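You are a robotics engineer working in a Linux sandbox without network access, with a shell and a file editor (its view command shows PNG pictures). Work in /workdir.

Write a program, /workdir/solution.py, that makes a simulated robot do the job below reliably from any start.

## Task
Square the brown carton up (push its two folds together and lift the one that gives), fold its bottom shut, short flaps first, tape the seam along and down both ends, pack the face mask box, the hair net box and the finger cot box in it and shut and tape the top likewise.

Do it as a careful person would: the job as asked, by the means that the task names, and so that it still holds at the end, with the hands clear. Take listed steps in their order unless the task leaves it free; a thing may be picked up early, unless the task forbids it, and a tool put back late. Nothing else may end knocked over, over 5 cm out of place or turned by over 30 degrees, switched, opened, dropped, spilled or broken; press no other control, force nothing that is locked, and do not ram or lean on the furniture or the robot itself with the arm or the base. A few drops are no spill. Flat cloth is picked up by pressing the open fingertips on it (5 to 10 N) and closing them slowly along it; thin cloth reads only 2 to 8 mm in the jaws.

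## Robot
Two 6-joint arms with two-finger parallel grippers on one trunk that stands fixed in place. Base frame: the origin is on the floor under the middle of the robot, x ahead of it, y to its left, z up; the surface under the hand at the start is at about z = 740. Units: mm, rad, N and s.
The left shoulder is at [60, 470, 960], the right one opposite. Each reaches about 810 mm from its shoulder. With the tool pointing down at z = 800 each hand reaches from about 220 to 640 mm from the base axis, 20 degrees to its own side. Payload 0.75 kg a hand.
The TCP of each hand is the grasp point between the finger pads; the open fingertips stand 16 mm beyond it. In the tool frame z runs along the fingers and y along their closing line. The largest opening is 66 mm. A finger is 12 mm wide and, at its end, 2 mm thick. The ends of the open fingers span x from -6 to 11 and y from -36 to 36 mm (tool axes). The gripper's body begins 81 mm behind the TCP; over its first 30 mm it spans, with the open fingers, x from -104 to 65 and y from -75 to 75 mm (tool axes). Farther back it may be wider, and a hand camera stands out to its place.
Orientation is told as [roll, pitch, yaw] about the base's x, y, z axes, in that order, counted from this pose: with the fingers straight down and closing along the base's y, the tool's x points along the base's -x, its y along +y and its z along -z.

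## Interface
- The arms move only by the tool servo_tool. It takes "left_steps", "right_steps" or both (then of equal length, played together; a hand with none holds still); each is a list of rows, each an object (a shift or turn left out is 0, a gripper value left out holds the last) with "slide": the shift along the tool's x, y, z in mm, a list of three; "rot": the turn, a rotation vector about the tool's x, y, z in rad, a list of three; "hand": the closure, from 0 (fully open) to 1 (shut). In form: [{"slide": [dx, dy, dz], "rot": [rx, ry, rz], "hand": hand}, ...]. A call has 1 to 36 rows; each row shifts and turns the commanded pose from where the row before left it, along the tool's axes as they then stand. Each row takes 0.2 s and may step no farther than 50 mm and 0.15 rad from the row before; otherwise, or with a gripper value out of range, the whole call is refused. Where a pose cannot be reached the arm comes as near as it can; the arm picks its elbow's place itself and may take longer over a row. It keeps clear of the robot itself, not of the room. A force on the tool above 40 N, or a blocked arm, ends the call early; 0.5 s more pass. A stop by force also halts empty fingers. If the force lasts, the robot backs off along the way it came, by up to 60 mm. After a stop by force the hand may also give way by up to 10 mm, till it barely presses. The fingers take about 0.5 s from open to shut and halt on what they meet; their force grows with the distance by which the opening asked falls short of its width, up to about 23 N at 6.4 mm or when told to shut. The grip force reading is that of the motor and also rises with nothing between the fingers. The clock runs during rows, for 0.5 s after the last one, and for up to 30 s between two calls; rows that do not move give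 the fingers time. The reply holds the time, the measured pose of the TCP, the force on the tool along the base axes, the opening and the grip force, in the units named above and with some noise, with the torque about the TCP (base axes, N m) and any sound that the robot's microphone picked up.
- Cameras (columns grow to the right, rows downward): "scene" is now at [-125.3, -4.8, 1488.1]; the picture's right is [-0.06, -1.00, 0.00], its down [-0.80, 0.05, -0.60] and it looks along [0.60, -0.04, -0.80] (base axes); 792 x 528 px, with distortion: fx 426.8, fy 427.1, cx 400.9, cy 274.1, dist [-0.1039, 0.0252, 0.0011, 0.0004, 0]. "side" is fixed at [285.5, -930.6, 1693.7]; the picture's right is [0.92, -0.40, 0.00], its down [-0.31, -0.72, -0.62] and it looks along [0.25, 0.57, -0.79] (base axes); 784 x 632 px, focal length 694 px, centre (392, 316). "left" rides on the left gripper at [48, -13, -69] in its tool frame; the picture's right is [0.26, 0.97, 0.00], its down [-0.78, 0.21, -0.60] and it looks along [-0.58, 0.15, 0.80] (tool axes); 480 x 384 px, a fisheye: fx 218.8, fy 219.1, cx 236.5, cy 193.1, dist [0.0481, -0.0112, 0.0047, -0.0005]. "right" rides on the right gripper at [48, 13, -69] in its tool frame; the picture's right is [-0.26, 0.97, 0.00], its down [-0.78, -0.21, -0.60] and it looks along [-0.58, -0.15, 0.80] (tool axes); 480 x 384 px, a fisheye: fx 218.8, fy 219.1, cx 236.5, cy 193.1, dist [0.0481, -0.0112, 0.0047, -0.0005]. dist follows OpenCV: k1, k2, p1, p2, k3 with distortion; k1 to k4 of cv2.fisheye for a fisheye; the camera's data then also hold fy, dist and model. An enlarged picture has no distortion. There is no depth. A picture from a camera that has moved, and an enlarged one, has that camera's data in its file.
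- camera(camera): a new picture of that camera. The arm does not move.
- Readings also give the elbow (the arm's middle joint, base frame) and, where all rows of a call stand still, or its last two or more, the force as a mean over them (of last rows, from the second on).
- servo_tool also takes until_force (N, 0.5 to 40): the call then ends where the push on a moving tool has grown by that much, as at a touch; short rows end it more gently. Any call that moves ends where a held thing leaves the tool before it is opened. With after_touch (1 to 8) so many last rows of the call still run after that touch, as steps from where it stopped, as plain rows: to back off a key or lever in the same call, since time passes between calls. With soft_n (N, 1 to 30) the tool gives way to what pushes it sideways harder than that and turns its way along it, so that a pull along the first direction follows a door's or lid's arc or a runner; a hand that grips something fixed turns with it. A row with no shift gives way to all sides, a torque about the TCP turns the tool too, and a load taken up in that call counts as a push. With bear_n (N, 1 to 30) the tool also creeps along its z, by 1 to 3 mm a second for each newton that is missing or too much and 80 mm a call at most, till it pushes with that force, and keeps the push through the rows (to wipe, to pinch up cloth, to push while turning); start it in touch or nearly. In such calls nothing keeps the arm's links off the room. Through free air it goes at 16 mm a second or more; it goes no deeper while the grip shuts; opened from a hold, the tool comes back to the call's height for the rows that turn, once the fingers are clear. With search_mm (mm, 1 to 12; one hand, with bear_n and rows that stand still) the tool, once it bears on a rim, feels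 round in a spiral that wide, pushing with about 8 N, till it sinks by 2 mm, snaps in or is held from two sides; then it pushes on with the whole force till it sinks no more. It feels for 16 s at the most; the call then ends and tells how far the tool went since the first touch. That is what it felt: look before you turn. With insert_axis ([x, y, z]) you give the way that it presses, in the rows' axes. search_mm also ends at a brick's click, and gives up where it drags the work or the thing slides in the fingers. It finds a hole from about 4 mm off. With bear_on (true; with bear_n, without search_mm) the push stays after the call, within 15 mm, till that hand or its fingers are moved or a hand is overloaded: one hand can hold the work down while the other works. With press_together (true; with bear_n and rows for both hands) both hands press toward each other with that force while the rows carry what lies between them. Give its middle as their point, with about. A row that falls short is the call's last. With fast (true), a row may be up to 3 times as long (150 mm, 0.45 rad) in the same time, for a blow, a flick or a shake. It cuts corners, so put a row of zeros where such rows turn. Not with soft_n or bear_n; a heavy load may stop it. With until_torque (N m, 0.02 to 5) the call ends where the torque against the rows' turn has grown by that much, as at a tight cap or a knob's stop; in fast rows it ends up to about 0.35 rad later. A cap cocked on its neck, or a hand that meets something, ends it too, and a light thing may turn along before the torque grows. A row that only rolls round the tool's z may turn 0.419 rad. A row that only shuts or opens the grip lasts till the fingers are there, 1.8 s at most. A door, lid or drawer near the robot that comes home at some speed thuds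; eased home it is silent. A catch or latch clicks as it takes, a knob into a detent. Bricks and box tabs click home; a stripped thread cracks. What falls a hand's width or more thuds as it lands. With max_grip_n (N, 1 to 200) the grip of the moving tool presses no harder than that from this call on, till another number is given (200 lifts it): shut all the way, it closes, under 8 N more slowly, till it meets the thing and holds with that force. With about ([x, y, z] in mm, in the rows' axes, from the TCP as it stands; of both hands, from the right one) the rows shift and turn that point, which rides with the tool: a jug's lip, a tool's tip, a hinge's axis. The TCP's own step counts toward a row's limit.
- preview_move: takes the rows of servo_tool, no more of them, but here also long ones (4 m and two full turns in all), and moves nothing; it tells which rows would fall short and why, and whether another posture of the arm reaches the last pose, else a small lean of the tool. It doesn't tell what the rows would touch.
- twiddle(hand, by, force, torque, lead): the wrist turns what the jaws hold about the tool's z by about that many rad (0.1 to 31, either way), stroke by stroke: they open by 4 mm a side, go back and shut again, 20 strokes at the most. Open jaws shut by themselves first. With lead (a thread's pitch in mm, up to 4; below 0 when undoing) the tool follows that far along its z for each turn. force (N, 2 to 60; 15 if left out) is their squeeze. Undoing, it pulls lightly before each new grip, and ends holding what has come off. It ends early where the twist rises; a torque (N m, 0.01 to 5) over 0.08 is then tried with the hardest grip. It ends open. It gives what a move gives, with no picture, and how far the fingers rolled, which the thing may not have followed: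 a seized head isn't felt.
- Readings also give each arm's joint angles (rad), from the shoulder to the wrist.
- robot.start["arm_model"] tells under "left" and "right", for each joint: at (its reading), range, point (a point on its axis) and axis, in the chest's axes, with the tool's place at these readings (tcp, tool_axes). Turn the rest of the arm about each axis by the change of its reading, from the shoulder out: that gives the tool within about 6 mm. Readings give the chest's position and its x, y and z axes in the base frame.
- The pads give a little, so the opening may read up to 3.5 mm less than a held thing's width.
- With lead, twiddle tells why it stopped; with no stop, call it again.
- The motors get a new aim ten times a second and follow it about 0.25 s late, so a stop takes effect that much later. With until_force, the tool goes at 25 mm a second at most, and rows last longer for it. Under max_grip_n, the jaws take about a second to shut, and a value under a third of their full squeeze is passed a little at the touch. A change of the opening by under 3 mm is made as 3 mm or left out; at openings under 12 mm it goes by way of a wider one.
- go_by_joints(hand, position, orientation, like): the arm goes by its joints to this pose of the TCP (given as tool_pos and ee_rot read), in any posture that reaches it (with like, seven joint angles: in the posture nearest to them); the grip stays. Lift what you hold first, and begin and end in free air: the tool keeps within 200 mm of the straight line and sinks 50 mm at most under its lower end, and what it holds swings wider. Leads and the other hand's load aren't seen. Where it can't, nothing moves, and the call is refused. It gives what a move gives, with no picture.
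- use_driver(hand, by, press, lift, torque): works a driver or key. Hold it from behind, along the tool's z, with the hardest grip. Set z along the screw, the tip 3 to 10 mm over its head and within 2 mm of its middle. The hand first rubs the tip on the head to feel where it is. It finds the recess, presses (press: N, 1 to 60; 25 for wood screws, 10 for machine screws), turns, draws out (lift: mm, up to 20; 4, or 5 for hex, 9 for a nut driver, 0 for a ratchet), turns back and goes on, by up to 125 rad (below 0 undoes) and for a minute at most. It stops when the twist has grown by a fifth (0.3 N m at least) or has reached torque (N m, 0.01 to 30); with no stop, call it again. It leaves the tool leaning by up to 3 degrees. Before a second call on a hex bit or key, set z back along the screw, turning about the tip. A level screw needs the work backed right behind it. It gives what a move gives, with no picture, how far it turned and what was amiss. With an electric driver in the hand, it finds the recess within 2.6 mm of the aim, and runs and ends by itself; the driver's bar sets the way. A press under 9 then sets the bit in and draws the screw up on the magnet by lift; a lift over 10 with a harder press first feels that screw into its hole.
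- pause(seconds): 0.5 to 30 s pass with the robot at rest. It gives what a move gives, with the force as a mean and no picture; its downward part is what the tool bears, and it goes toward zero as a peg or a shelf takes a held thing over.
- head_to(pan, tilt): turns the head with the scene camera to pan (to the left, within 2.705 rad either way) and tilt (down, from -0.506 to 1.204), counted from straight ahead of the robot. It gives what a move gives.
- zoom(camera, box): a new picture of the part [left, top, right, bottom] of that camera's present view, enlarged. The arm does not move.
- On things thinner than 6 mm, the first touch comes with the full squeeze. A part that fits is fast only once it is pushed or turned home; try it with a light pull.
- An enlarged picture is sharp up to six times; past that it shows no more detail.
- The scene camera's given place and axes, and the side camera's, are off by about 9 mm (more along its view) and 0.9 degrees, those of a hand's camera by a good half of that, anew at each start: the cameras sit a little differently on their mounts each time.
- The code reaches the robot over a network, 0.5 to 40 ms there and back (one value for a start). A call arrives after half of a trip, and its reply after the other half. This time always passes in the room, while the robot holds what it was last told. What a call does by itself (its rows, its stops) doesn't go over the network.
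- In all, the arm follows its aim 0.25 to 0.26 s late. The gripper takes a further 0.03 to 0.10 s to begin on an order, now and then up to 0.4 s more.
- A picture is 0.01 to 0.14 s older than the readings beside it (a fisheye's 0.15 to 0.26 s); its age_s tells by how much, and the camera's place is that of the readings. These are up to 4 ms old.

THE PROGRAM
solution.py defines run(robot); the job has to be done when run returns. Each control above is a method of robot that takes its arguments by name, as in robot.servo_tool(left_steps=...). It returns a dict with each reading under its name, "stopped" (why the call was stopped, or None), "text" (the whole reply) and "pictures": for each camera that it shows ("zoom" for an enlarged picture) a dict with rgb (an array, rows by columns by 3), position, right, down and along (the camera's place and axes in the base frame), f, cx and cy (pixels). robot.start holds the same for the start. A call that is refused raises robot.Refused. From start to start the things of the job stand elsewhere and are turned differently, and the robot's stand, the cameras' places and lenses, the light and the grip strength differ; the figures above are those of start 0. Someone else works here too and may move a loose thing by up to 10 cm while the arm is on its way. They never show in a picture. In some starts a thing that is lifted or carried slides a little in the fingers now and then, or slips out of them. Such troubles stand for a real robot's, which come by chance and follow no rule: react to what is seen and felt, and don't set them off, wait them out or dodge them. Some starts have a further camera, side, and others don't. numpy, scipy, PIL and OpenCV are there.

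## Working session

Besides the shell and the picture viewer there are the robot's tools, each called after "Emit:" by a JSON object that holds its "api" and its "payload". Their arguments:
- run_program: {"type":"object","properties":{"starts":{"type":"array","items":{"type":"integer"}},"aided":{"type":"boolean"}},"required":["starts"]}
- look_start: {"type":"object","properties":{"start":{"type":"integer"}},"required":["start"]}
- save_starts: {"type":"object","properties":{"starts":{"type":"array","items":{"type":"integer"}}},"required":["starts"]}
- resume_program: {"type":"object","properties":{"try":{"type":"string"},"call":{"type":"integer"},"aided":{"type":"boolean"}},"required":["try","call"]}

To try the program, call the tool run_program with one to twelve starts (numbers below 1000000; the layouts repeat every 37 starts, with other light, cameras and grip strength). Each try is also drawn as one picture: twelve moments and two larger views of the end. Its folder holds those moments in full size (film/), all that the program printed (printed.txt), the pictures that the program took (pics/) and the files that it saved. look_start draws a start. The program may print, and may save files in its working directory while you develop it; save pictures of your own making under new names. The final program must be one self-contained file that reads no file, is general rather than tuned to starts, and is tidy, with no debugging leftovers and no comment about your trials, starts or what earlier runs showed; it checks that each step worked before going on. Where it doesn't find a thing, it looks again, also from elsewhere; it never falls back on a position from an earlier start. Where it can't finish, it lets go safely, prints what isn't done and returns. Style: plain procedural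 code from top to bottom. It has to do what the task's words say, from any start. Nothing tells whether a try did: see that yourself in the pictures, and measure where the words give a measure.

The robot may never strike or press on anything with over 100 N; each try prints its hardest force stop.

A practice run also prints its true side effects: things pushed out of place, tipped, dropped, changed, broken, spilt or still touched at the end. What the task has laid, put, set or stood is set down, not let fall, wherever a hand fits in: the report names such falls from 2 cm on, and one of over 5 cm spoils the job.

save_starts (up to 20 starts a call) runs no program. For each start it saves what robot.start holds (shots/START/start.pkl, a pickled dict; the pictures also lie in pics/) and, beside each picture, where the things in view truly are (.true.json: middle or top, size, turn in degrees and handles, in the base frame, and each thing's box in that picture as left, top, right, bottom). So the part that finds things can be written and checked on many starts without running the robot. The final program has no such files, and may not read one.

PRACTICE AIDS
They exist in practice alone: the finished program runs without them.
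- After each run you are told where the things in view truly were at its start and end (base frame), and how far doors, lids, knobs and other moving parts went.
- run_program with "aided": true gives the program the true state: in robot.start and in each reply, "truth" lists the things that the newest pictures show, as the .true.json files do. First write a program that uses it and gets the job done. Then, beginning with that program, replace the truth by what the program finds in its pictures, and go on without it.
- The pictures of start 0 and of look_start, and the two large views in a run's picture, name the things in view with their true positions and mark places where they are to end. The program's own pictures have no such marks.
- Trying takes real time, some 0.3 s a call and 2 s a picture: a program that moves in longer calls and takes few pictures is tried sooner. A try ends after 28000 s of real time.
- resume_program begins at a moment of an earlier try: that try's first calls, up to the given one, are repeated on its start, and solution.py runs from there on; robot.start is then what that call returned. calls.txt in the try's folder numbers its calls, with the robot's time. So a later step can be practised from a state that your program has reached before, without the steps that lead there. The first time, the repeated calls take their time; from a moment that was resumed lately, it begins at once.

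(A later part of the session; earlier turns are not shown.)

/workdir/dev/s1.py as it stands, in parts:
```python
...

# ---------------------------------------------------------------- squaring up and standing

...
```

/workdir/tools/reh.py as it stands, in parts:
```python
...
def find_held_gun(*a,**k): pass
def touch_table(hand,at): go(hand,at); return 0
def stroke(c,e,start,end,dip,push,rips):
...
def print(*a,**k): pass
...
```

```bash
cd /workdir; cat dev/s2.py dev/s3.py dev/s4.py; for d in runs/05[89]* runs/06* runs/07*; do if grep -q "def turn_over" $d/solution.py 2>/dev/null; then echo $d $(grep -c "def square_up" $d/solution.py) $(grep "def turn_over" $d/solution.py | cut -c1-100); fi; done
```

```text
# ---------------------------------------------------------------- shutting one end

def on_flap(c, e, n, deg, r, off=0):
    """A point on the flap of the wall that faces n, folded in by deg: r from its crease and off above its middle plane."""
    crease = c + n * 121.75 + Z * 47 if abs(n @ e) > 0.5 else c + n * 86.75 + Z * 51
    return crease + (Z * cos(deg) - n * sin(deg)) * r + (n * cos(deg) + Z * sin(deg)) * off


def swing_flap(hand, place, n, angles, newtons, most):
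    """Pushes the flap of the wall that faces n through the angles, with more force where the hand lags behind."""
    for first, deg in zip(angles, angles[1:]):
        way = -n * cos(deg) - Z * sin(deg)
        go(hand, *[place(d) for d in np.linspace(first, deg, 3)], step=10, rest=1, push=way * newtons)
        for _ in range(4):
            lag = (aim(hand)[0] - pose(hand)[0]) @ way
            if lag < 5 or newtons >= most:
                break
            newtons = min(most, newtons + 0.25 * lag)
            go(hand, aim(hand), rest=1, push=way * newtons)
        newtons += 0.25 * min(lag, 0); note('swing %d %.1f lag %.0f' % (deg, newtons, lag))
        if lag > 15:
            raise Failed('a flap does not fold')


def caging(c, e, h, tilt=0, opening=3.5):
    """The right hand astride the back flap, its inner fingertip h above the crease."""
    a, M = np.cross(Z, e), turn(e, tilt)
    return in_line('right', on_flap(c, e, a, 0, 0) + e * 62 + M @ (Z * h - a * (opening / 2 - 1.75)), M @ -a)


def fold_short_flaps(c, e, creased):
    """Folds both short flaps and leans the back flap over them. Ends with the right hand holding the back flap."""
    a = np.cross(Z, e)
    S['things']['carton'] = upright(c, e, (126, 90, 137))

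    def right(deg, off):
        return tip(on_flap(c, e, e, deg, np.interp(deg, (0, 45), (62, 70)), off) - a * 52, turn(e, -22) @ lean(e, np.interp(deg, (0, 90), (30, 0))))

    def left(deg, off, across=-8):
        return reaching('left', on_flap(c, e, -e, deg, 56 + 8 * (across > 0), off) + a * across, 50)

    pinch = tip(on_flap(c, e, -a, 0, 61) - e * 60, lean(-e, 40))
    travel('left', backed(pinch, 70), grip=30)
    travel('right', shifted(right(0, 40), Z * 30), grip=0)
    go('left', backed(pinch, 40))
    settle('left')
    go('left', pinch, step=10, rest=1)
    jaws('left', 0, max_grip_n=200); note('pinched', ['left'])
    go('right', right(0, 15))
    swing_flap('right', lambda deg: right(deg, 5), e, (0, 20, 50, 80, 108), 4, 9)
    go('right', *[right(d, 8) for d in (85, 65, 45)], step=20, push=NOTHING)
    go('right', (vec(*right(45, 8)[0][:2], caging(c, e, 102)[0][2]), lean(e, 0)), caging(c, e, 102), grip=30)
    settle('right')
    go('right', caging(c, e, 58), step=12, rest=1)
    jaws('right', 0, max_grip_n=200); note('back', ['right'])
    jaws('left', 40)
    go('left', backed(pinch, 80))
    if not creased:
        go('left', left(0, 45, 0), left(0, 30, 50), left(0, 15, 50), grip=0)
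        swing_flap('left', lambda deg: left(deg, 5, 50), -e, (0, 20, 50, 78), 3.5, 9)
        go('left', *[left(d, 8, 50) for d in (60, 40, 25)], step=20, push=NOTHING)
    go('left', shifted(left(30, 25), Z * 30 * creased), grip=16)
    go('left', left(30, 10))
    go('left', *[left(d, 4) for d in np.linspace(40, 92, 7)], step=12, rest=2, push=-Z * 6); note('left', ['left'])
    go('right', caging(c, e, 58, 0, 24), grip=30, rest=2)
    go('right', caging(c, e, -6, 0, 24), step=8, rest=2, push=-Z * 4); note('cage', ['right'])
    go('right', *[caging(c, e, -6, t, 24) for t in np.linspace(7, 56, 8)], spin=0.07, rest=1, push=-Z * 6); note('tilt', ['right'])
    go('left', left(80, 8), left(80, 15), shifted(left(80, 15), Z * 20), step=10, push=NOTHING)
    go('left', shifted(left(80, 15), Z * 90 - e * 120)); note('off')


def fold_long_flaps(c, e):
    """Brings the back flap down, then the front flap. Ends with the left fingers pressing on both."""
    a = np.cross(Z, e)

    def nip(deg, out=0):
        return tip(on_flap(c, e, a, deg, 62) - e * (101 + out), frame(e, x=a * sin(deg) - Z * cos(deg)))

    def leaving(r):
        return in_line('right', on_flap(c, e, a, 43, r, -4) + e * 62, turn(e, 36) @ -a)

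    def press(deg, off):
        return tip(on_flap(c, e, a, deg, 54, off) + e * 5, lean(-a, 0))

    def front(deg, off):
        return reaching('left', on_flap(c + slid, e, -a, deg, np.interp(deg, (40, 90), (70, 62)), off) + a * 31 - e * 72, 50)

    travel('left', nip(43, 70), grip=44)
    go('left', nip(43, 35))
    settle('left')
    go('left', nip(43), step=10, rest=1)
    jaws('left', 0); note('nip', ['left'])
    go('right', leaving(10), step=8, spin=0.08, push=NOTHING, grip=40)
    go('right', leaving(60), leaving(120), step=15); note('out')
    go('left', *[nip(d) for d in (50, 60, 70, 78)], spin=0.08, rest=2); note('rolled', ['left'])
    S['things']['carton'] = upright(c, e, (126, 90, 80))
    S['things']['flap'] = upright(c - a * 87 + Z * 94, e, (120, 10, 46))
    travel('right', shifted(press(80, 10), Z * 70))
    go('right', press(80, 15))
    settle('right')
    go('right', press(80, 2), step=6, rest=1, push=-Z * 5); note('on', ['right'])
    jaws('left', 10)
    go('left', nip(78, 40), step=10)
    go('right', press(90, 2), step=6, rest=1, push=-Z * 17); note('down', ['right'])
    slid = (pose('right')[0] - aim('right')[0]) * vec(1, 1, 0)
    go('left', nip(60, 80))
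    travel('left', shifted(front(0, 28), Z * 30 - e * 100), grip=60)
    go('left', shifted(front(0, 28), Z * 30 - e * 75), front(0, 28))
    go('left', front(0, 6), step=10)
    swing_flap('left', lambda deg: front(deg, 2), -a, (0, 12, 30, 50, 70, 86), 6.5, 13)
    go('left', front(90, 2), rest=2, push=-Z * 16); note('straddle', ['left'])
    go('right', shifted(press(90, 2), Z * 60), step=10, push=NOTHING); note('away')
    del S['things']['flap']
    S['things']['carton'] = upright(vec(*c[:2], TABLE), e, (126, 90, c[2] + 55 - TABLE))

# ---------------------------------------------------------------- the tape gun

ROLLER, BALANCE, PIVOT = vec(105, -57, 0), vec(-60, -12, 0), vec(0, 0, 8)
GUN = vec((0, 0, 0, 62), (60, -40, 0, 36), (105, -50, 0, 30), (-70, -27, 0, 20))


def hold_gun(hub, axes):
    """Notes where the gun is in the right hand's own frame."""
    S['gun'] = hub, axes
    S['load']['right'], S['point']['right'] = (0.45, hub + axes @ BALANCE), hub + axes @ ROLLER
    S['held']['right'] = np.column_stack([hub + GUN[:, :3] @ axes.T, GUN[:, 3]])


def gripped_at(spot, deg):
    """The gun's place in the hand with the pads on a spot of the handle and the fingers at deg to it."""
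    axes = lean(-X, 90 - deg).T
    return PIVOT - axes @ spot, axes


def over_gun(hub, u, spot, dip, deg):
    """The hand's pose when the gun, gripped so, points down by dip with its nose on the table."""
    v, nose = np.cross(Z, u), vec(117, 0, -29)
    G = turn(v, dip) @ np.column_stack([u, v, Z])
    return tip(hub + u * (117 - 1.2 * min(dip, 45)) - Z * 29 + G @ (spot - nose), lean(-u, 90 - deg - dip), PIVOT)


def take_gun(hub, u):
    """Lifts the gun by its handle so lightly that it swings nose down, then grips it hard."""
    spot = vec(-110, -27, 1)
    at = over_gun(hub, u, spot, 0, 85)
    travel('right', backed(at, 90), grip=56)
    go('right', backed(at, 45))
    settle('right')
    go('right', at, step=10, rest=1)
    settle('right')
    jaws('right', 0, max_grip_n=8); note('gripped', ['right'])
    del S['things']['gun']
    hold_gun(*gripped_at(spot, 40))
    go('right', *[over_gun(hub, u, spot, dip, 85 - dip * 1.3) for dip in (15, 30, 45, 60, 75)], step=12)
    hold_gun(*gripped_at(spot - X * 14, -44))
    p, R = aim('right')
    go('right', (p + Z * 50, R), (p + Z * 50, lean(-u, 52)), step=12, spin=0.06, rest=2)
    jaws('right', 0, max_grip_n=200); note('hard', ['right'])
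    find_held_gun()


def put_gun(hub, u):
    """Stands the gun on its nose where it lay and lowers it on its side."""
    origin, axes = S['gun']
    spot, deg = axes.T @ (PIVOT - origin), math.degrees(math.atan2(-axes[0, 0], axes[2, 0]))
    go('right', shifted(over_gun(hub, u, spot, 80, deg), Z * 90), shifted(over_gun(hub, u, spot, 66, deg), Z * 25), step=25, spin=0.08)
    go('right', over_gun(hub, u, spot, 66, deg), step=6); note('nose', ['right'])
    unload('right')
    go('right', *[over_gun(hub, u, spot, dip, np.interp(dip, (0, 66), (88, deg))) for dip in (55, 45, 30, 15, 5)], step=12, spin=0.08)
    go('right', shifted(over_gun(hub, u, spot, 0, 88), -Z * 2), step=5, rest=2); note('laid', ['right'])
    jaws('right', 56)
    go('right', backed(aim('right'), 90), step=15)


def gun_at(c, e, s, h, dip):
    """The right hand's pose with the roller s along the seam and h above it, the handle leaning ahead by dip."""
    u, w = -Z * cos(dip) - e * sin(dip), np.cross(Z, e)
    G = np.column_stack([u, np.cross(w, u), w])
    R = G @ S['gun'][1].T
    return c + e * s + Z * (52.75 + h) - G @ ROLLER - R @ S['gun'][0], R


def stroke(c, e, start, end, dip, push, rips):
    """Rolls tape from start to end, and again with more force until enough of it was heard to rip off the roll."""
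    off = -unit(vec(push @ e, push[2])) * 24
    S['heard'] = []
    for more in (1, 1.3, 1.6):
        go('right', gun_at(c, e, *(start + off), dip), step=12, rest=1); gnote(c, e, start + off)
        go('right', gun_at(c, e, *start, dip), step=6, rest=2, push=push * more); gnote(c, e, start)
        go('right', gun_at(c, e, *end, dip), step=4, rest=1); gnote(c, e, end)
        laid = ' '.join(S['heard']).split('snap')[-1].count('rip')
        go('right', gun_at(c, e, *(end + off), dip), step=8, push=NOTHING)
        if laid >= rips:
            return
    raise Failed('the tape does not stick')


def brace(c, e):
    """Moves the left fingertips from the seam to the near corner of the back flap and presses there."""
    a = np.cross(Z, e)
    at = tip(c - e * 88 + a * 58 + Z * 55, lean(-e * cos(40) + a * sin(40), 50))
    go('left', shifted(aim('left'), Z * 30), step=8, push=NOTHING); note('L up')
    go('left', shifted(at, Z * 25), grip=32)
    settle('left')
    go('left', at, step=6, rest=2, push=-Z * 22); note('brace', ['left'])


def tape_seam(c, e):
    """Tacks the flaps with a short strip, then lays one strip up the left wall, along the seam and down the right wall."""
    def carry(*stations, **options):
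        go('right', *[gun_at(c, e, *s) for s in stations], **{'step': 25, 'spin': 0.08, **options})

    carry((240, 50, 20), (-35, 55, 45), rest=2)
    find_held_gun()
    stroke(c, e, vec(-40, 4), vec(95, 4), 45, -Z * 5, 4)
    carry((60, 130, 30))
    brace(c, e)
    carry((-100, 70, 0), (-165, 45, -8), rest=2)
    find_held_gun()
    carry((-165, -30, -8), step=15)
    stroke(c, e, vec(-124, -32), vec(-124, -2), -8, e * 7.5, 2)
    carry((-155, -2, -8), (-150, 34, 0), step=12)
    stroke(c, e, vec(-104, 11), vec(126, 11), 10, -Z * 5, 8)
    carry((130, 42, 30), (145, 42, 80), step=20, rest=2)
    find_held_gun()
    carry((160, 25, 80), step=12)
    stroke(c, e, vec(136, -2), vec(136, -38), 80, -e * 4, 2)
    carry((240, -10, 50), (260, 40, 20), step=20)
    go('left', shifted(aim('left'), Z * 40), step=10, push=NOTHING)

# ---------------------------------------------------------------- turning over and packing

def flip(c, e, c2, e2):
    """Turns the carton on its taped bottom: the right hand rolls it while it spins on the left fingertips."""
    def rolling(way):
        return lambda e, t: turn(e, way * 180 * (1 - t)) @ lean(e, 99 - 18 * t)

    S['things']['carton'] = upright(vec(*c[:2], TABLE), e, (126, 90, 190))
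    move([aim('left')], [aim('right')], grip={'left': 0, 'right': 60})
    turn_over({'left': [lambda e, t: lean(-e, 82)], 'right': [rolling(-1), rolling(1)]}, c - Z * 24, e, c2 + Z * 24, e2, 915)
    S['things']['carton'] = upright(c2, e2, (126, 90, 140))


BOXES = {'face mask': vec(115, 52, 42), 'hair net': vec(105, 50, 38), 'finger cot': vec(90, 46, 34)}


def hold_box(hand, name, centre, axes):
    """Notes where a box is in a hand's own frame; axes has its length, width and height as columns."""
    p, R = pose(hand)
    S['box'] = R.T @ (centre - p), R.T @ axes
    S['held'][hand] = np.array([np.r_[R.T @ (centre + axes[:, 0] * k * (BOXES[name][0] / 2 - 22) - p), 36] for k in (-1, 0, 1)])


def box_at(centre, axes):
    """The pose of the hand that has the box, for the box to be at a place."""
    R = axes @ S['box'][1].T
    return centre - R @ S['box'][0], R


def level(d):
    return np.column_stack([d, np.cross(Z, d), Z])


def pick_box(name):
    """Takes a box near one end with the left hand leaning outward, which leaves the other end to the right hand."""
    b, d = find_box(name)
    grips = [(b + n * 29 + Z * 4, lean(n, tilt), n) for tilt in (52, 45) for n in (d, -d)]
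    tried = [slack('left', [shifted(g[:2], Z * up) for up in (90, 45, 0)]) for g in grips]
    k = int(np.argmax([min(t[0], 0.2) for t in tried])); print('left', k, np.round([t[0] for t in tried], 2))
    if tried[k][0] < 0.02:
        raise Failed('the %s box is out of reach' % name)
    at, n = grips[k][:2], grips[k][2]
    travel('left', tried[k][1], grip=66)
    go('left', shifted(at, Z * 45))
    settle('left')
    go('left', at, step=10, rest=1)
    settle('left')
    jaws('left', 0, max_grip_n=10); bnote('gripped', name, 'left')
    del S['things'][name]
    hold_box('left', name, b, level(n))
    go('left', shifted(at, Z * 90), step=15); bnote('lifted', name, 'left')


def hand_over(name):
    centre, axes = vec(390, 10, 950), turn(X, 18) @ level(Y)
    at = centre + axes @ vec(-27, 0, 6), axes @ lean(X, 0)
    travel('left', box_at(centre, axes))
    travel('right', shifted(at, axes @ vec(-70, 0, 45)), grip=66)
    go('right', shifted(at, axes @ vec(-40, 0, 25)))
    settle(*HANDS); bnote('shown', name, 'left')
    go('right', at, step=10, rest=1)
    settle('right')
    jaws('right', 0, max_grip_n=10); bnote('both', name, 'right')
    hold_box('right', name, centre, axes)
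    unload('left')
    jaws('left', 66)
    go('left', backed(aim('left'), 110), step=20); bnote('taken', name, 'right')


def stow(name, c, e, along, floor):
    """Lowers the box in the right hand into the carton, at along from its middle and on what is floor high."""
    n = e * np.sign(along)

    def at(s, z):
        return box_at(c + n * s + Z * (z + BOXES[name][2] / 2 - 45), level(n))

    travel('right', at(40, 215))
    go('right', at(40, 130), step=15)
    settle('right'); bnote('over', name, 'right')
    go('right', at(40, 100), at(abs(along), 90), at(abs(along), floor + 12), step=10); bnote('in', name, 'right')
    go('right', at(abs(along), floor - 2), step=4, rest=1); bnote('down', name, 'right')
    jaws('right', 66)
    unload('right')
    go('right', at(abs(along), floor + 45), at(40, 130), at(40, 200), step=15); bnote('left', name, 'right')


def pack(c, e):
    for name, along, floor in (('face mask', -50, 0), ('hair net', -52, 42), ('finger cot', 63, 0)):
        pick_box(name)
        hand_over(name)
        stow(name, c, e, along, floor)
runs/058_start11 1 def turn_over(start, end, height):
runs/059_start11 1 def turn_over(start, end, height):
runs/060_start11 1 def turn_over(hands, p, e, p2, e2, height):
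runs/061_start11 1 def turn_over(choices, p, e, p2, e2, height):
runs/062_start11 1 def turn_over(choices, p, e, p2, e2, height):
runs/063_start11 1 def turn_over(choices, p, e, p2, e2, height):
runs/064_start11 1 def turn_over(choices, p, e, p2, e2, height):
runs/065_start11 1 def turn_over(choices, p, e, p2, e2, height):
runs/066_start11 1 def turn_over(choices, p, e, p2, e2, height):
runs/067_start11 1 def turn_over(choices, p, e, p2, e2, height):
runs/068_start11 1 def turn_over(choices, p, e, p2, e2, height):
runs/069_start11 1 def turn_over(choices, p, e, p2, e2, height):
runs/070_start11 1 def turn_over(choices, p, e, p2, e2, height):
runs/071_start11 1 def turn_over(choices, p, e, p2, e2, height):
runs/072_start11 1 def turn_over(choices, p, e, p2, e2, height):
runs/073_start11 1 def turn_over(choices, p, e, p2, e2, height):
runs/074_start11 1 def turn_over(choices, p, e, p2, e2, height):
runs/075_start11 1 def turn_over(choices, p, e, p2, e2, height):
runs/076_start11 1 def turn_over(choices, p, e, p2, e2, height):
runs/077_start11 1 def turn_over(choices, p, e, p2, e2, height):
```

```bash
cd /workdir; python3 - <<'E'
t=open('runs/077_start11/solution.py').read()
i=t.find('squaring up'); 
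import re
lines=[l for l in t.split('\n') if len(l)<400]
t='\n'.join(lines)
for m in re.finditer(r'^# -----.*$',t,re.M): print(m.start(), m.group())
i=t.find('def touch_table'); i=t.rfind('# -----',0,i)
j=t.find('# -----',i+80)
open('dev/s1_old.py','w').write(t[i:j])
print(t[i:j])
E
cat tools/dry.py tools/res.py tools/vt1.py tools/log.py tools/q.py tools/sh.py
```

```text
643 # ---------------------------------------------------------------- geometry
3242 # ---------------------------------------------------------------- the arms' kinematics
7378 # ---------------------------------------------------------------- readings and motion
13966 # ---------------------------------------------------------------- free ways
17935 # ---------------------------------------------------------------- cameras
27898 # ---------------------------------------------------------------- squaring up and standing
34372 # ---------------------------------------------------------------- shutting one end
40298 # ---------------------------------------------------------------- the tape gun
45553 # ---------------------------------------------------------------- turning over and packing
# ---------------------------------------------------------------- squaring up and standing

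NOTHING = np.zeros(3)


def touch_table(hand, at):
    """Lowers shut fingertips on the table; returns how much higher than reckoned they stand."""
    go(hand, shifted(at, Z * 8))
    go(hand, shifted(at, -Z * 2), step=4, rest=2, push=-Z * 4)
    p, R = pose(hand)
    return min((p + R @ vec(x, y, 16))[2] for x in (-3.5, 8.5) for y in (-2, 2)) - TABLE


def drag(c, e, c2, e2):
    """Slides the flat carton by the open fingertips of the right hand."""
    yaw = (azimuth(e2) - azimuth(e) + 180) % 360 - 180
    n = unit((vec(60, -470, 0) - (c + c2) / 2) * vec(1, 1, 0))

    def on(t, z):
        return tip(c + (c2 - c) * t + Z * z, lean(turn(Z, yaw * (t - 0.5)) @ n, 0))

    travel('right', on(0, 70), grip=66)
    go('right', on(0, 22))
    go('right', on(0, 12), step=5, rest=1, push=-Z * 8)
    go('right', on(1, 12), step=12, spin=0.06, rest=2)
    go('right', on(1, 16), rest=1, push=NOTHING)
    go('right', on(1, 70))


def square_up(c, e):
    """Pushes the folds together, lifts the right one till the tube stands square, and keeps hold of it there."""
    a, fold = np.cross(Z, e), c - e * 205

    def slant(d, deg):
        return frame(d * sin(deg) - Z * cos(deg), x=-a)

    def stop(s, z, deg=24):
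        return tip(fold + e * (s - 2) + Z * z, slant(e, deg))

    def hook(s, z):
        R = slant(-e, 10)
        return tip(fold + e * s + Z * (z + lift), R, (2.5, 33 * np.sign(R[:, 1] @ e), 16))

    def strut(deg, newtons):
        return {'left': e * (newtons * cos(deg) + 1) - Z * 2, 'right': -newtons * (e * cos(deg) + Z * sin(deg))}

    travel('right', tip(fold + e * 428 + Z * 60, slant(-e, 10)), grip=0)
    lift = touch_table('right', tip(fold + e * 428, slant(-e, 10)))
    note('touch %.1f' % lift)
    go('right', tip(fold + e * 428 + Z * 35, slant(-e, 10)), push=NOTHING)
    travel('left', stop(-12, 70), grip=0)
    move([stop(-12, 25)], [hook(420, 35)], grip={'right': 66})
    move([stop(-10, 5)], [hook(418, 15)], step=8)
    move([stop(-8, 1)], [hook(416, 11)], step=3, rest=1, push={'left': -Z * 2})
    settle('right', within=1.0)
    move([stop(0, 1)], [hook(410, 11)], step=3, rest=1)
    move([stop(0, 1)], [hook(410, 11)], rest=2, push=strut(0, 15)); note('pressed', HANDS)
    move([stop(0, 1)], [hook(410, 26)], step=4, rest=2); note('lifted', HANDS)
    last = vec(7, 0, 24)
    for deg, shift, tilt, newtons in ((20, 0, 24, 10), (35, 0, 24, 6), (60, 30, 30, 2), (75, 65, 40, 2), (93, 65, 44, 2)):
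        way = np.linspace(last, (deg, shift, tilt), 4)[1:]
        move([stop(s - 2 * (d > 35), 1.5, t) for d, s, t in way], [hook(s + 240 + 170 * cos(d), 4.5 + 170 * sin(d)) for d, s, t in way],
             step=10, push=strut(deg, newtons))
        last = way[-1]; note('arc %d' % deg)
    go('right', aim('right'), rest=1, push=strut(93, 13)['right'])
    go('left', stop(49, 3, 38), stop(37, 8, 32), stop(37, 50, 40), stop(-40, 110, 55), step=20, push=NOTHING)
    for angles, newtons in (((105,), 6), ((112, 118), 3), ((105, 94), 4)):
        go('right', *[hook(305 + 170 * cos(d), 4.5 + 170 * sin(d)) for d in angles], step=10, push=-Z * newtons - e); note('over')
    go('right', aim('right'), rest=1, push=-Z * 14)
    return fold + e * 185 + Z * 88.5


def lock_square(c, e):
    """Creases the left bottom flap of the lying tube inward, which keeps the tube from falling flat again."""
    a = np.cross(Z, e)
    S['things']['carton'] = upright(c, e, (128, 137, 90))

    def on(deg, off):
        out, swing = -e * cos(deg) - a * sin(deg), np.interp(deg, (0, 45, 90), (0, 10, 35))
        return tip(c - e * 121.75 - a * 47 + (e * sin(deg) - a * cos(deg)) * 68 + out * off + Z * 15, lean(-e * cos(swing) - a * sin(swing), 75))

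    travel('left', on(0, 40))
    go('left', on(0, 15))
    go('left', *[on(d, 4) for d in (0, 15, 30, 45)], step=15, push=(e + a) * 2.5)
    go('left', *[on(d, 4) for d in (60, 75, 90)], step=12, rest=2, push=a * 4.5); note('locked', HANDS)
    go('left', *[on(d, 10) for d in (70, 50, 25, 0)], on(0, 40), step=25, push=NOTHING)
    go('right', shifted(aim('right'), Z * 30), step=8, push=NOTHING)
    go('right', shifted(aim('right'), Z * 40 + e * 60)); note('free')


def turn_over(choices, p, e, p2, e2, height):
    """Squeezes the end walls, turns the carton in the air and sets it down. Each hand's choices give its axes along the way."""
    def hold(hand, axes, p, e, t, gap=0):
        R, d = axes(e, t), e * SIDE[hand]
        return tip(p - d * (123.5 + gap), R, (2.5 + np.clip(R[:, 0] @ d * 30, -6, 6), 0, 16))

    def play(stations, newtons=None, **options):
        way = {h: [hold(h, chosen[h], *s) for s in stations] for h in HANDS}
        move(**way, push=None if newtons is None else {h: stations[-1][1] * SIDE[h] * newtons for h in HANDS}, **options)

    up, up2 = vec(*p[:2], height), vec(*p2[:2], height)
    air = [(up + (up2 - up) * t, unit(e + (e2 - e) * t), t) for t in np.linspace(0, 1, 13)]
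    chosen = {}
    for h in HANDS:
        tried = [slack(h, [hold(h, axes, *s) for s in [(p, e, 0, 35)] + air + [(p2, e2, 1, 45)]]) for axes in choices[h]]
        k = int(np.argmax([min(t[0], 0.25) for t in tried])); print(h, k, np.round([t[0] for t in tried], 2))
        if tried[k][0] < 0.03:
            raise Failed('the %s arm cannot turn the carton here' % h)
        chosen[h] = choices[h][k]
        travel(h, tried[k][1])
    play([(p, e, 0, 12)])
    settle(*HANDS)
    play([(p, e, 0)], step=5, rest=1); note('near', HANDS)
    play([(p, e, 0)], 9, rest=2); note('pinch', HANDS)
    play(air[:1], step=15); note('up')
    for k in (1, 5, 9):
        play(air[k:k + 4], 9, step=15, spin=0.1)
    note('rolled ' + cs()[:60], HANDS)
    play([(p2 + Z * 25, e2, 1)], step=15)
    play([(p2 - Z * 2, e2, 1)], step=6, rest=1); note('low', HANDS)
    play([(p2 - Z * 2, e2, 1, 3)], 0, rest=2)
    play([(p2 + Z * 10, e2, 1, 45)], step=10); note('free')


def stand_up(c, e, skew, c2, e2):
    """Stands the lying tube on its top flaps."""
    def rolling(hand, first):
        return lambda e, t: turn(e, first - 90 * t) @ lean(-e * SIDE[hand], 90)

    choices = {'left': [rolling('left', first) for first in (90, 60)], 'right': [rolling('right', first) for first in (90, 60, 30, 0, -20)]}
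    move([aim('left')], [aim('right')], grip={'left': 60, 'right': 60})
    turn_over(choices, c + Z * 40 + e * skew * 40 / 170, e, c2 + np.cross(Z, e2) * 40, e2, 955)


"""Kinematic dry run of solution.py: dry.py START | dry.py RUN CALL"""
import sys,pickle,glob,io,contextlib,os,traceback,numpy as np
from scipy.spatial.transform import Rotation
N={'DRY':1}; exec(compile(open('/workdir/solution.py').read(),'solution.py','exec'),N)
os.chdir('/tmp')
class Fake:
    Refused=ValueError
    def __init__(s):
        s.truth=[]
        if len(sys.argv)>2:
            run=glob.glob('/workdir/runs/'+sys.argv[1]+'*')[0]; n=int(run.split('start')[-1])%37
            for l in pickle.load(open(run+'/log.pkl','rb')):
                if 'left_tool_pos' in l[0]: s.start=l[0]
                if l[0].get('truth'): s.truth=l[0]['truth']
                if pickle.loads(l[2])['n']==int(sys.argv[2]): break
            s.pics=pickle.load(open(f'/workdir/shots/{n}/start.pkl','rb'))['pictures']; s.sent=dict(pickle.loads(l[2])['sent'])
        else:
            s.start=pickle.load(open(f'/workdir/shots/{int(sys.argv[1])%37}/start.pkl','rb')); s.pics=s.start['pictures']; s.sent=None
            import json
            T={}
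            for f in glob.glob(f'/workdir/shots/{int(sys.argv[1])%37}/pics/*.true.json'):
                for t in json.load(open(f))['things']: T[t['name']]=t
            s.truth=s.start['truth']=list(T.values())
        s.r={k:v for k,v in s.start.items() if k!='pictures'}; s.n=0; s.t=0; s.warned=set()
        if s.sent is None: s.sent={h:(np.array(s.r[h+'_tool_pos']),Rotation.from_euler('xyz',s.r[h+'_ee_rot']).as_matrix()@N['DOWN']) for h in N['HANDS']}
    def reply(s,**k): s.n+=1; return dict(s.r,stopped=None,truth=s.truth,heard=', '.join(['rip']*9),**k)
    def warn(s,m):
        if (s.n,m[:12]) not in s.warned: s.warned.add((s.n,m[:12])); print('DRY call',N['S'].get('n',0)+1,m,file=sys.stderr)
    def clash(s,h,q):
        S=N['S']; q=q+S['bias'][h]+N['sag'](h,q); p,R=N['tool_at'](h,q); w=s.r[h+'_grip_width']/2
        parts={'finger':[(x,y*(w+t),z) for x,t,z in ((-3,2,16),(8,2,16),(-15,25,-35),(20,25,-35),(-26,10,-55),(30,10,-55)) for y in(-1,1)],
          'rail':[(x,y,z) for x in(-20,20) for y in(-75,0,75) for z in(-81,-106)],'bracket':[(x,y,z) for x in(-70,-112) for y in(-21,21) for z in(-100,-140)],
          'cam':[(65,y,z) for y in(-28,28) for z in(-75,-97)],'wrist':[(x,y,-200) for x in(-35,35) for y in(-35,35)]}
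        for n,P in parts.items():
            P=p+np.array(P,float)@R.T
            if P[:,2].min()<(725 if n=='finger' else 742): s.warn('%s %s table %.0f'%(h[0],n,P[:,2].min()))
            for t in s.truth:
                if t['name'].endswith(' box') and t['centre'][2]<770:
                    d=P-np.array(t['centre']); a=np.radians(t.get('yaw',t.get('turn',0))); u=d[:,0]*np.cos(a)+d[:,1]*np.sin(a); v=-d[:,0]*np.sin(a)+d[:,1]*np.cos(a)
                    if ((abs(u)<58)&(abs(v)<26)&(d[:,2]<21)).any(): s.warn('%s %s box'%(h[0],n))
    def servo_tool(s,**k):
        for h in N['HANDS']:
            rows=k.get(h+'_steps',[])
            for row in rows:
                p,R=s.sent[h]; p=p+R@np.array(row.get('slide',[0,0,0])); R=R@N['rotm'](row.get('rot',[0,0,0])); s.sent[h]=(p,R)
                q0=np.delete(s.r[h+'_joint angles'],2); q=N['arm_joints'](h,p,R,q0)
                if q is None: s.warn(h+' reach'); continue
                if (q<N['LIMITS'][:,0]).any() or (q>N['LIMITS'][:,1]).any(): s.warn(h+' limit %s'%q.round(2))
                if np.abs(q-q0).max()>.45: s.warn(h+' jump %s %s'%(q0.round(2),q.round(2)))
                s.r[h+'_joint angles']=list(np.insert(q,2,0)); s.r[h+'_tool_pos']=list(p); s.r[h+'_ee_rot']=list(Rotation.from_matrix(R@N['DOWN']).as_euler('xyz'))
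                if 'hand' in row: s.r[h+'_grip_width']=66*(1-row['hand'])
                s.clash(h,q)
        s.t+=.5+.2*max(len(k.get(h+'_steps',[])) for h in N['HANDS'])
        return s.reply()
    def go_by_joints(s,hand,position,orientation,like):
        s.sent[hand]=(np.array(position),Rotation.from_euler('xyz',orientation).as_matrix()@N['DOWN']); s.r[hand+'_joint angles']=like
        return s.servo_tool(**{hand+'_steps':[{}]})
    def camera(s,camera): return s.reply(pictures={camera:s.pics[camera]})
    def zoom(s,camera,box): return s.reply(pictures={'zoom':s.pics[camera]})
    def pause(s,**k): return s.reply()
    def head_to(s,**k): return s.reply()
f=Fake()
try:
    out=io.StringIO()
    with contextlib.redirect_stdout(out): N['run'](f)
    [print(l) for l in out.getvalue().replace('['+', '.join(['rip']*9)+']','').splitlines() if l.startswith(('FAILED','left','right','#'))]
    print('dry ok',f.n,'calls %.0f s'%f.t)
except Exception: print(''.join(traceback.format_exc().splitlines(True)[-9:])[-900:])
import sys,pickle,base64,subprocess,glob
run,call=sys.argv[1],int(sys.argv[2])
run=glob.glob('/workdir/runs/'+run+'*')[0]
L=pickle.load(open(run+'/log.pkl','rb'))
st=None
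for i,l in enumerate(L):
    s=pickle.loads(l[2]) if len(l)>2 else {'aim':l[1],'n':i+1}
    if 'left_tool_pos' in l[0]: last=l[0]
    if s['n']==call: st=s; break
subprocess.run(['/workdir/mk.sh']+sys.argv[3:])
open('/workdir/solution.py','a').write('\nSTATE = %r\nLAST = %r\n'%(base64.b64encode(pickle.dumps(st)),base64.b64encode(pickle.dumps(last))))
print(run.split('/')[-1],call)
subprocess.run(['python3','/workdir/tools/dry.py',sys.argv[1],sys.argv[2]])
import pickle,glob,json,time
exec(open('/workdir/tools/pic.py').read())
exec(open('/workdir/tools/mont.py').read().split("if __name__")[0])
np.set_printoptions(suppress=True,linewidth=200,precision=2)
def overlay(pic,shape,seen=None):
    im=pic['rgb'][:,:,::-1].copy(); im[pic['clear']<.5]//=2; im[pic['clear']<.5,0]+=60
    if seen is not None: im[cv2.Canny(np.uint8(seen>.5)*255,50,150)>0]=(0,0,255)
    im[cv2.Canny(np.uint8(shape>.5)*255,50,150)>0]=(0,255,0); return im
def arr(p):
    for k in ('position','right','down','along'): p[k]=np.array(p[k],float)
    return p
def flat_truth(n):
    T={}
    for f in glob.glob(f'/workdir/shots/{n%37}/pics/*.true.json'):
        for t in json.load(open(f))['things']: T[t['name']]=t
    lw,bw=vec(*T['brown carton left wall']['centre']),vec(*T['brown carton back wall']['centre'])
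    return lw+unit(bw-lw)*120,azimuth(bw-lw),T

def ov(pic,shapes,seen=None,covers=[]):
    im=pic['rgb'][:,:,::-1].copy(); m=pic['clear']<.5; im[m]=im[m]//4*3; im[m,0]+=40
    if seen is not None: im[cv2.Canny(np.uint8(seen>.5)*255,50,150)>0]=(0,0,255)
    i,j,t,n=rim(shapes,covers); U=np.vstack(shapes)
    for u in U[i]+(U[j]-U[i])*t: cv2.circle(im,np.int32(u*8),9,(0,255,0),-1,cv2.LINE_AA,3)
    return im
def setlast(h,ps): S['last']={h+'_tool_pos':ps[0],h+'_ee_rot':Rotation.from_matrix(ps[1]@DOWN).as_euler('xyz')}
"""log.py RUN [first] : per call time, forces, carton angles"""
import sys,pickle,glob,numpy as np
run=glob.glob('/workdir/runs/'+sys.argv[1]+'*')[0]; first=int(sys.argv[2]) if len(sys.argv)>2 else 0; last=int(sys.argv[3]) if len(sys.argv)>3 else 9999
for l in pickle.load(open(run+'/log.pkl','rb')):
    r=l[0]; n=pickle.loads(l[2])['n']
    if not first<=n<=last or 'left_tool_pos' not in r: continue
    t={x['name'].replace('brown carton ',''):x for x in r.get('truth',[])}
    f=lambda end:'/'.join('%.0f'%t['%s %s flap'%(k,end)]['now'] if '%s %s flap'%(k,end) in t else '-' for k in('left','right','front','back'))
    i=lambda v:','.join('%.0f'%x for x in v)
    print(n,r.get('t'),'L',i(r['left_tool_pos']),'F',i(r['left_wrist_force']),'R',i(r['right_tool_pos']),'F',i(r['right_wrist_force']),'sh',t.get('left wall',t.get('right wall',{})).get('now'),'B',f('bottom'),'T',f('top'))
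"""q.py RUN first last hand: read joints against aimed joints"""
import sys,pickle,glob,numpy as np
np.set_printoptions(suppress=True,linewidth=200)
run=glob.glob('/workdir/runs/'+sys.argv[1]+'*')[0]; h=sys.argv[4]
for l in pickle.load(open(run+'/log.pkl','rb')):
    r=l[0]; s=pickle.loads(l[2])
    if int(sys.argv[2])<=s['n']<=int(sys.argv[3]) and 'left_tool_pos' in r:
        print(s['n'],r['t'],(np.delete(r[h+'_joint angles'],2)+s['bias'][h]).round(2),s['q'][h].round(2),np.round(r[h+'_wrist_force']),r[h+'_grip_width'],r[h+'_grasp_force'])
import glob,cv2,sys
exec(open('/workdir/tools/mont.py').read().split("if __name__")[0])
run,cols,w=sys.argv[1],int(sys.argv[2]),int(sys.argv[3])
fs=[f for f in sorted(glob.glob(f'/workdir/runs/{run}*/pics/*.png')) if not f.split('/')[-1].startswith('000') and (len(sys.argv)<5 or any(k in f.split('/')[-1] for k in sys.argv[4:]))]
ims=[cv2.imread(x) for x in fs]
mont([cv2.resize(i,(w,int(w*i.shape[0]/i.shape[1])),interpolation=cv2.INTER_AREA) for i in ims],cols,1,'/workdir/view/m.png',[f.split('/')[-1] for f in fs]); print(len(fs))
```

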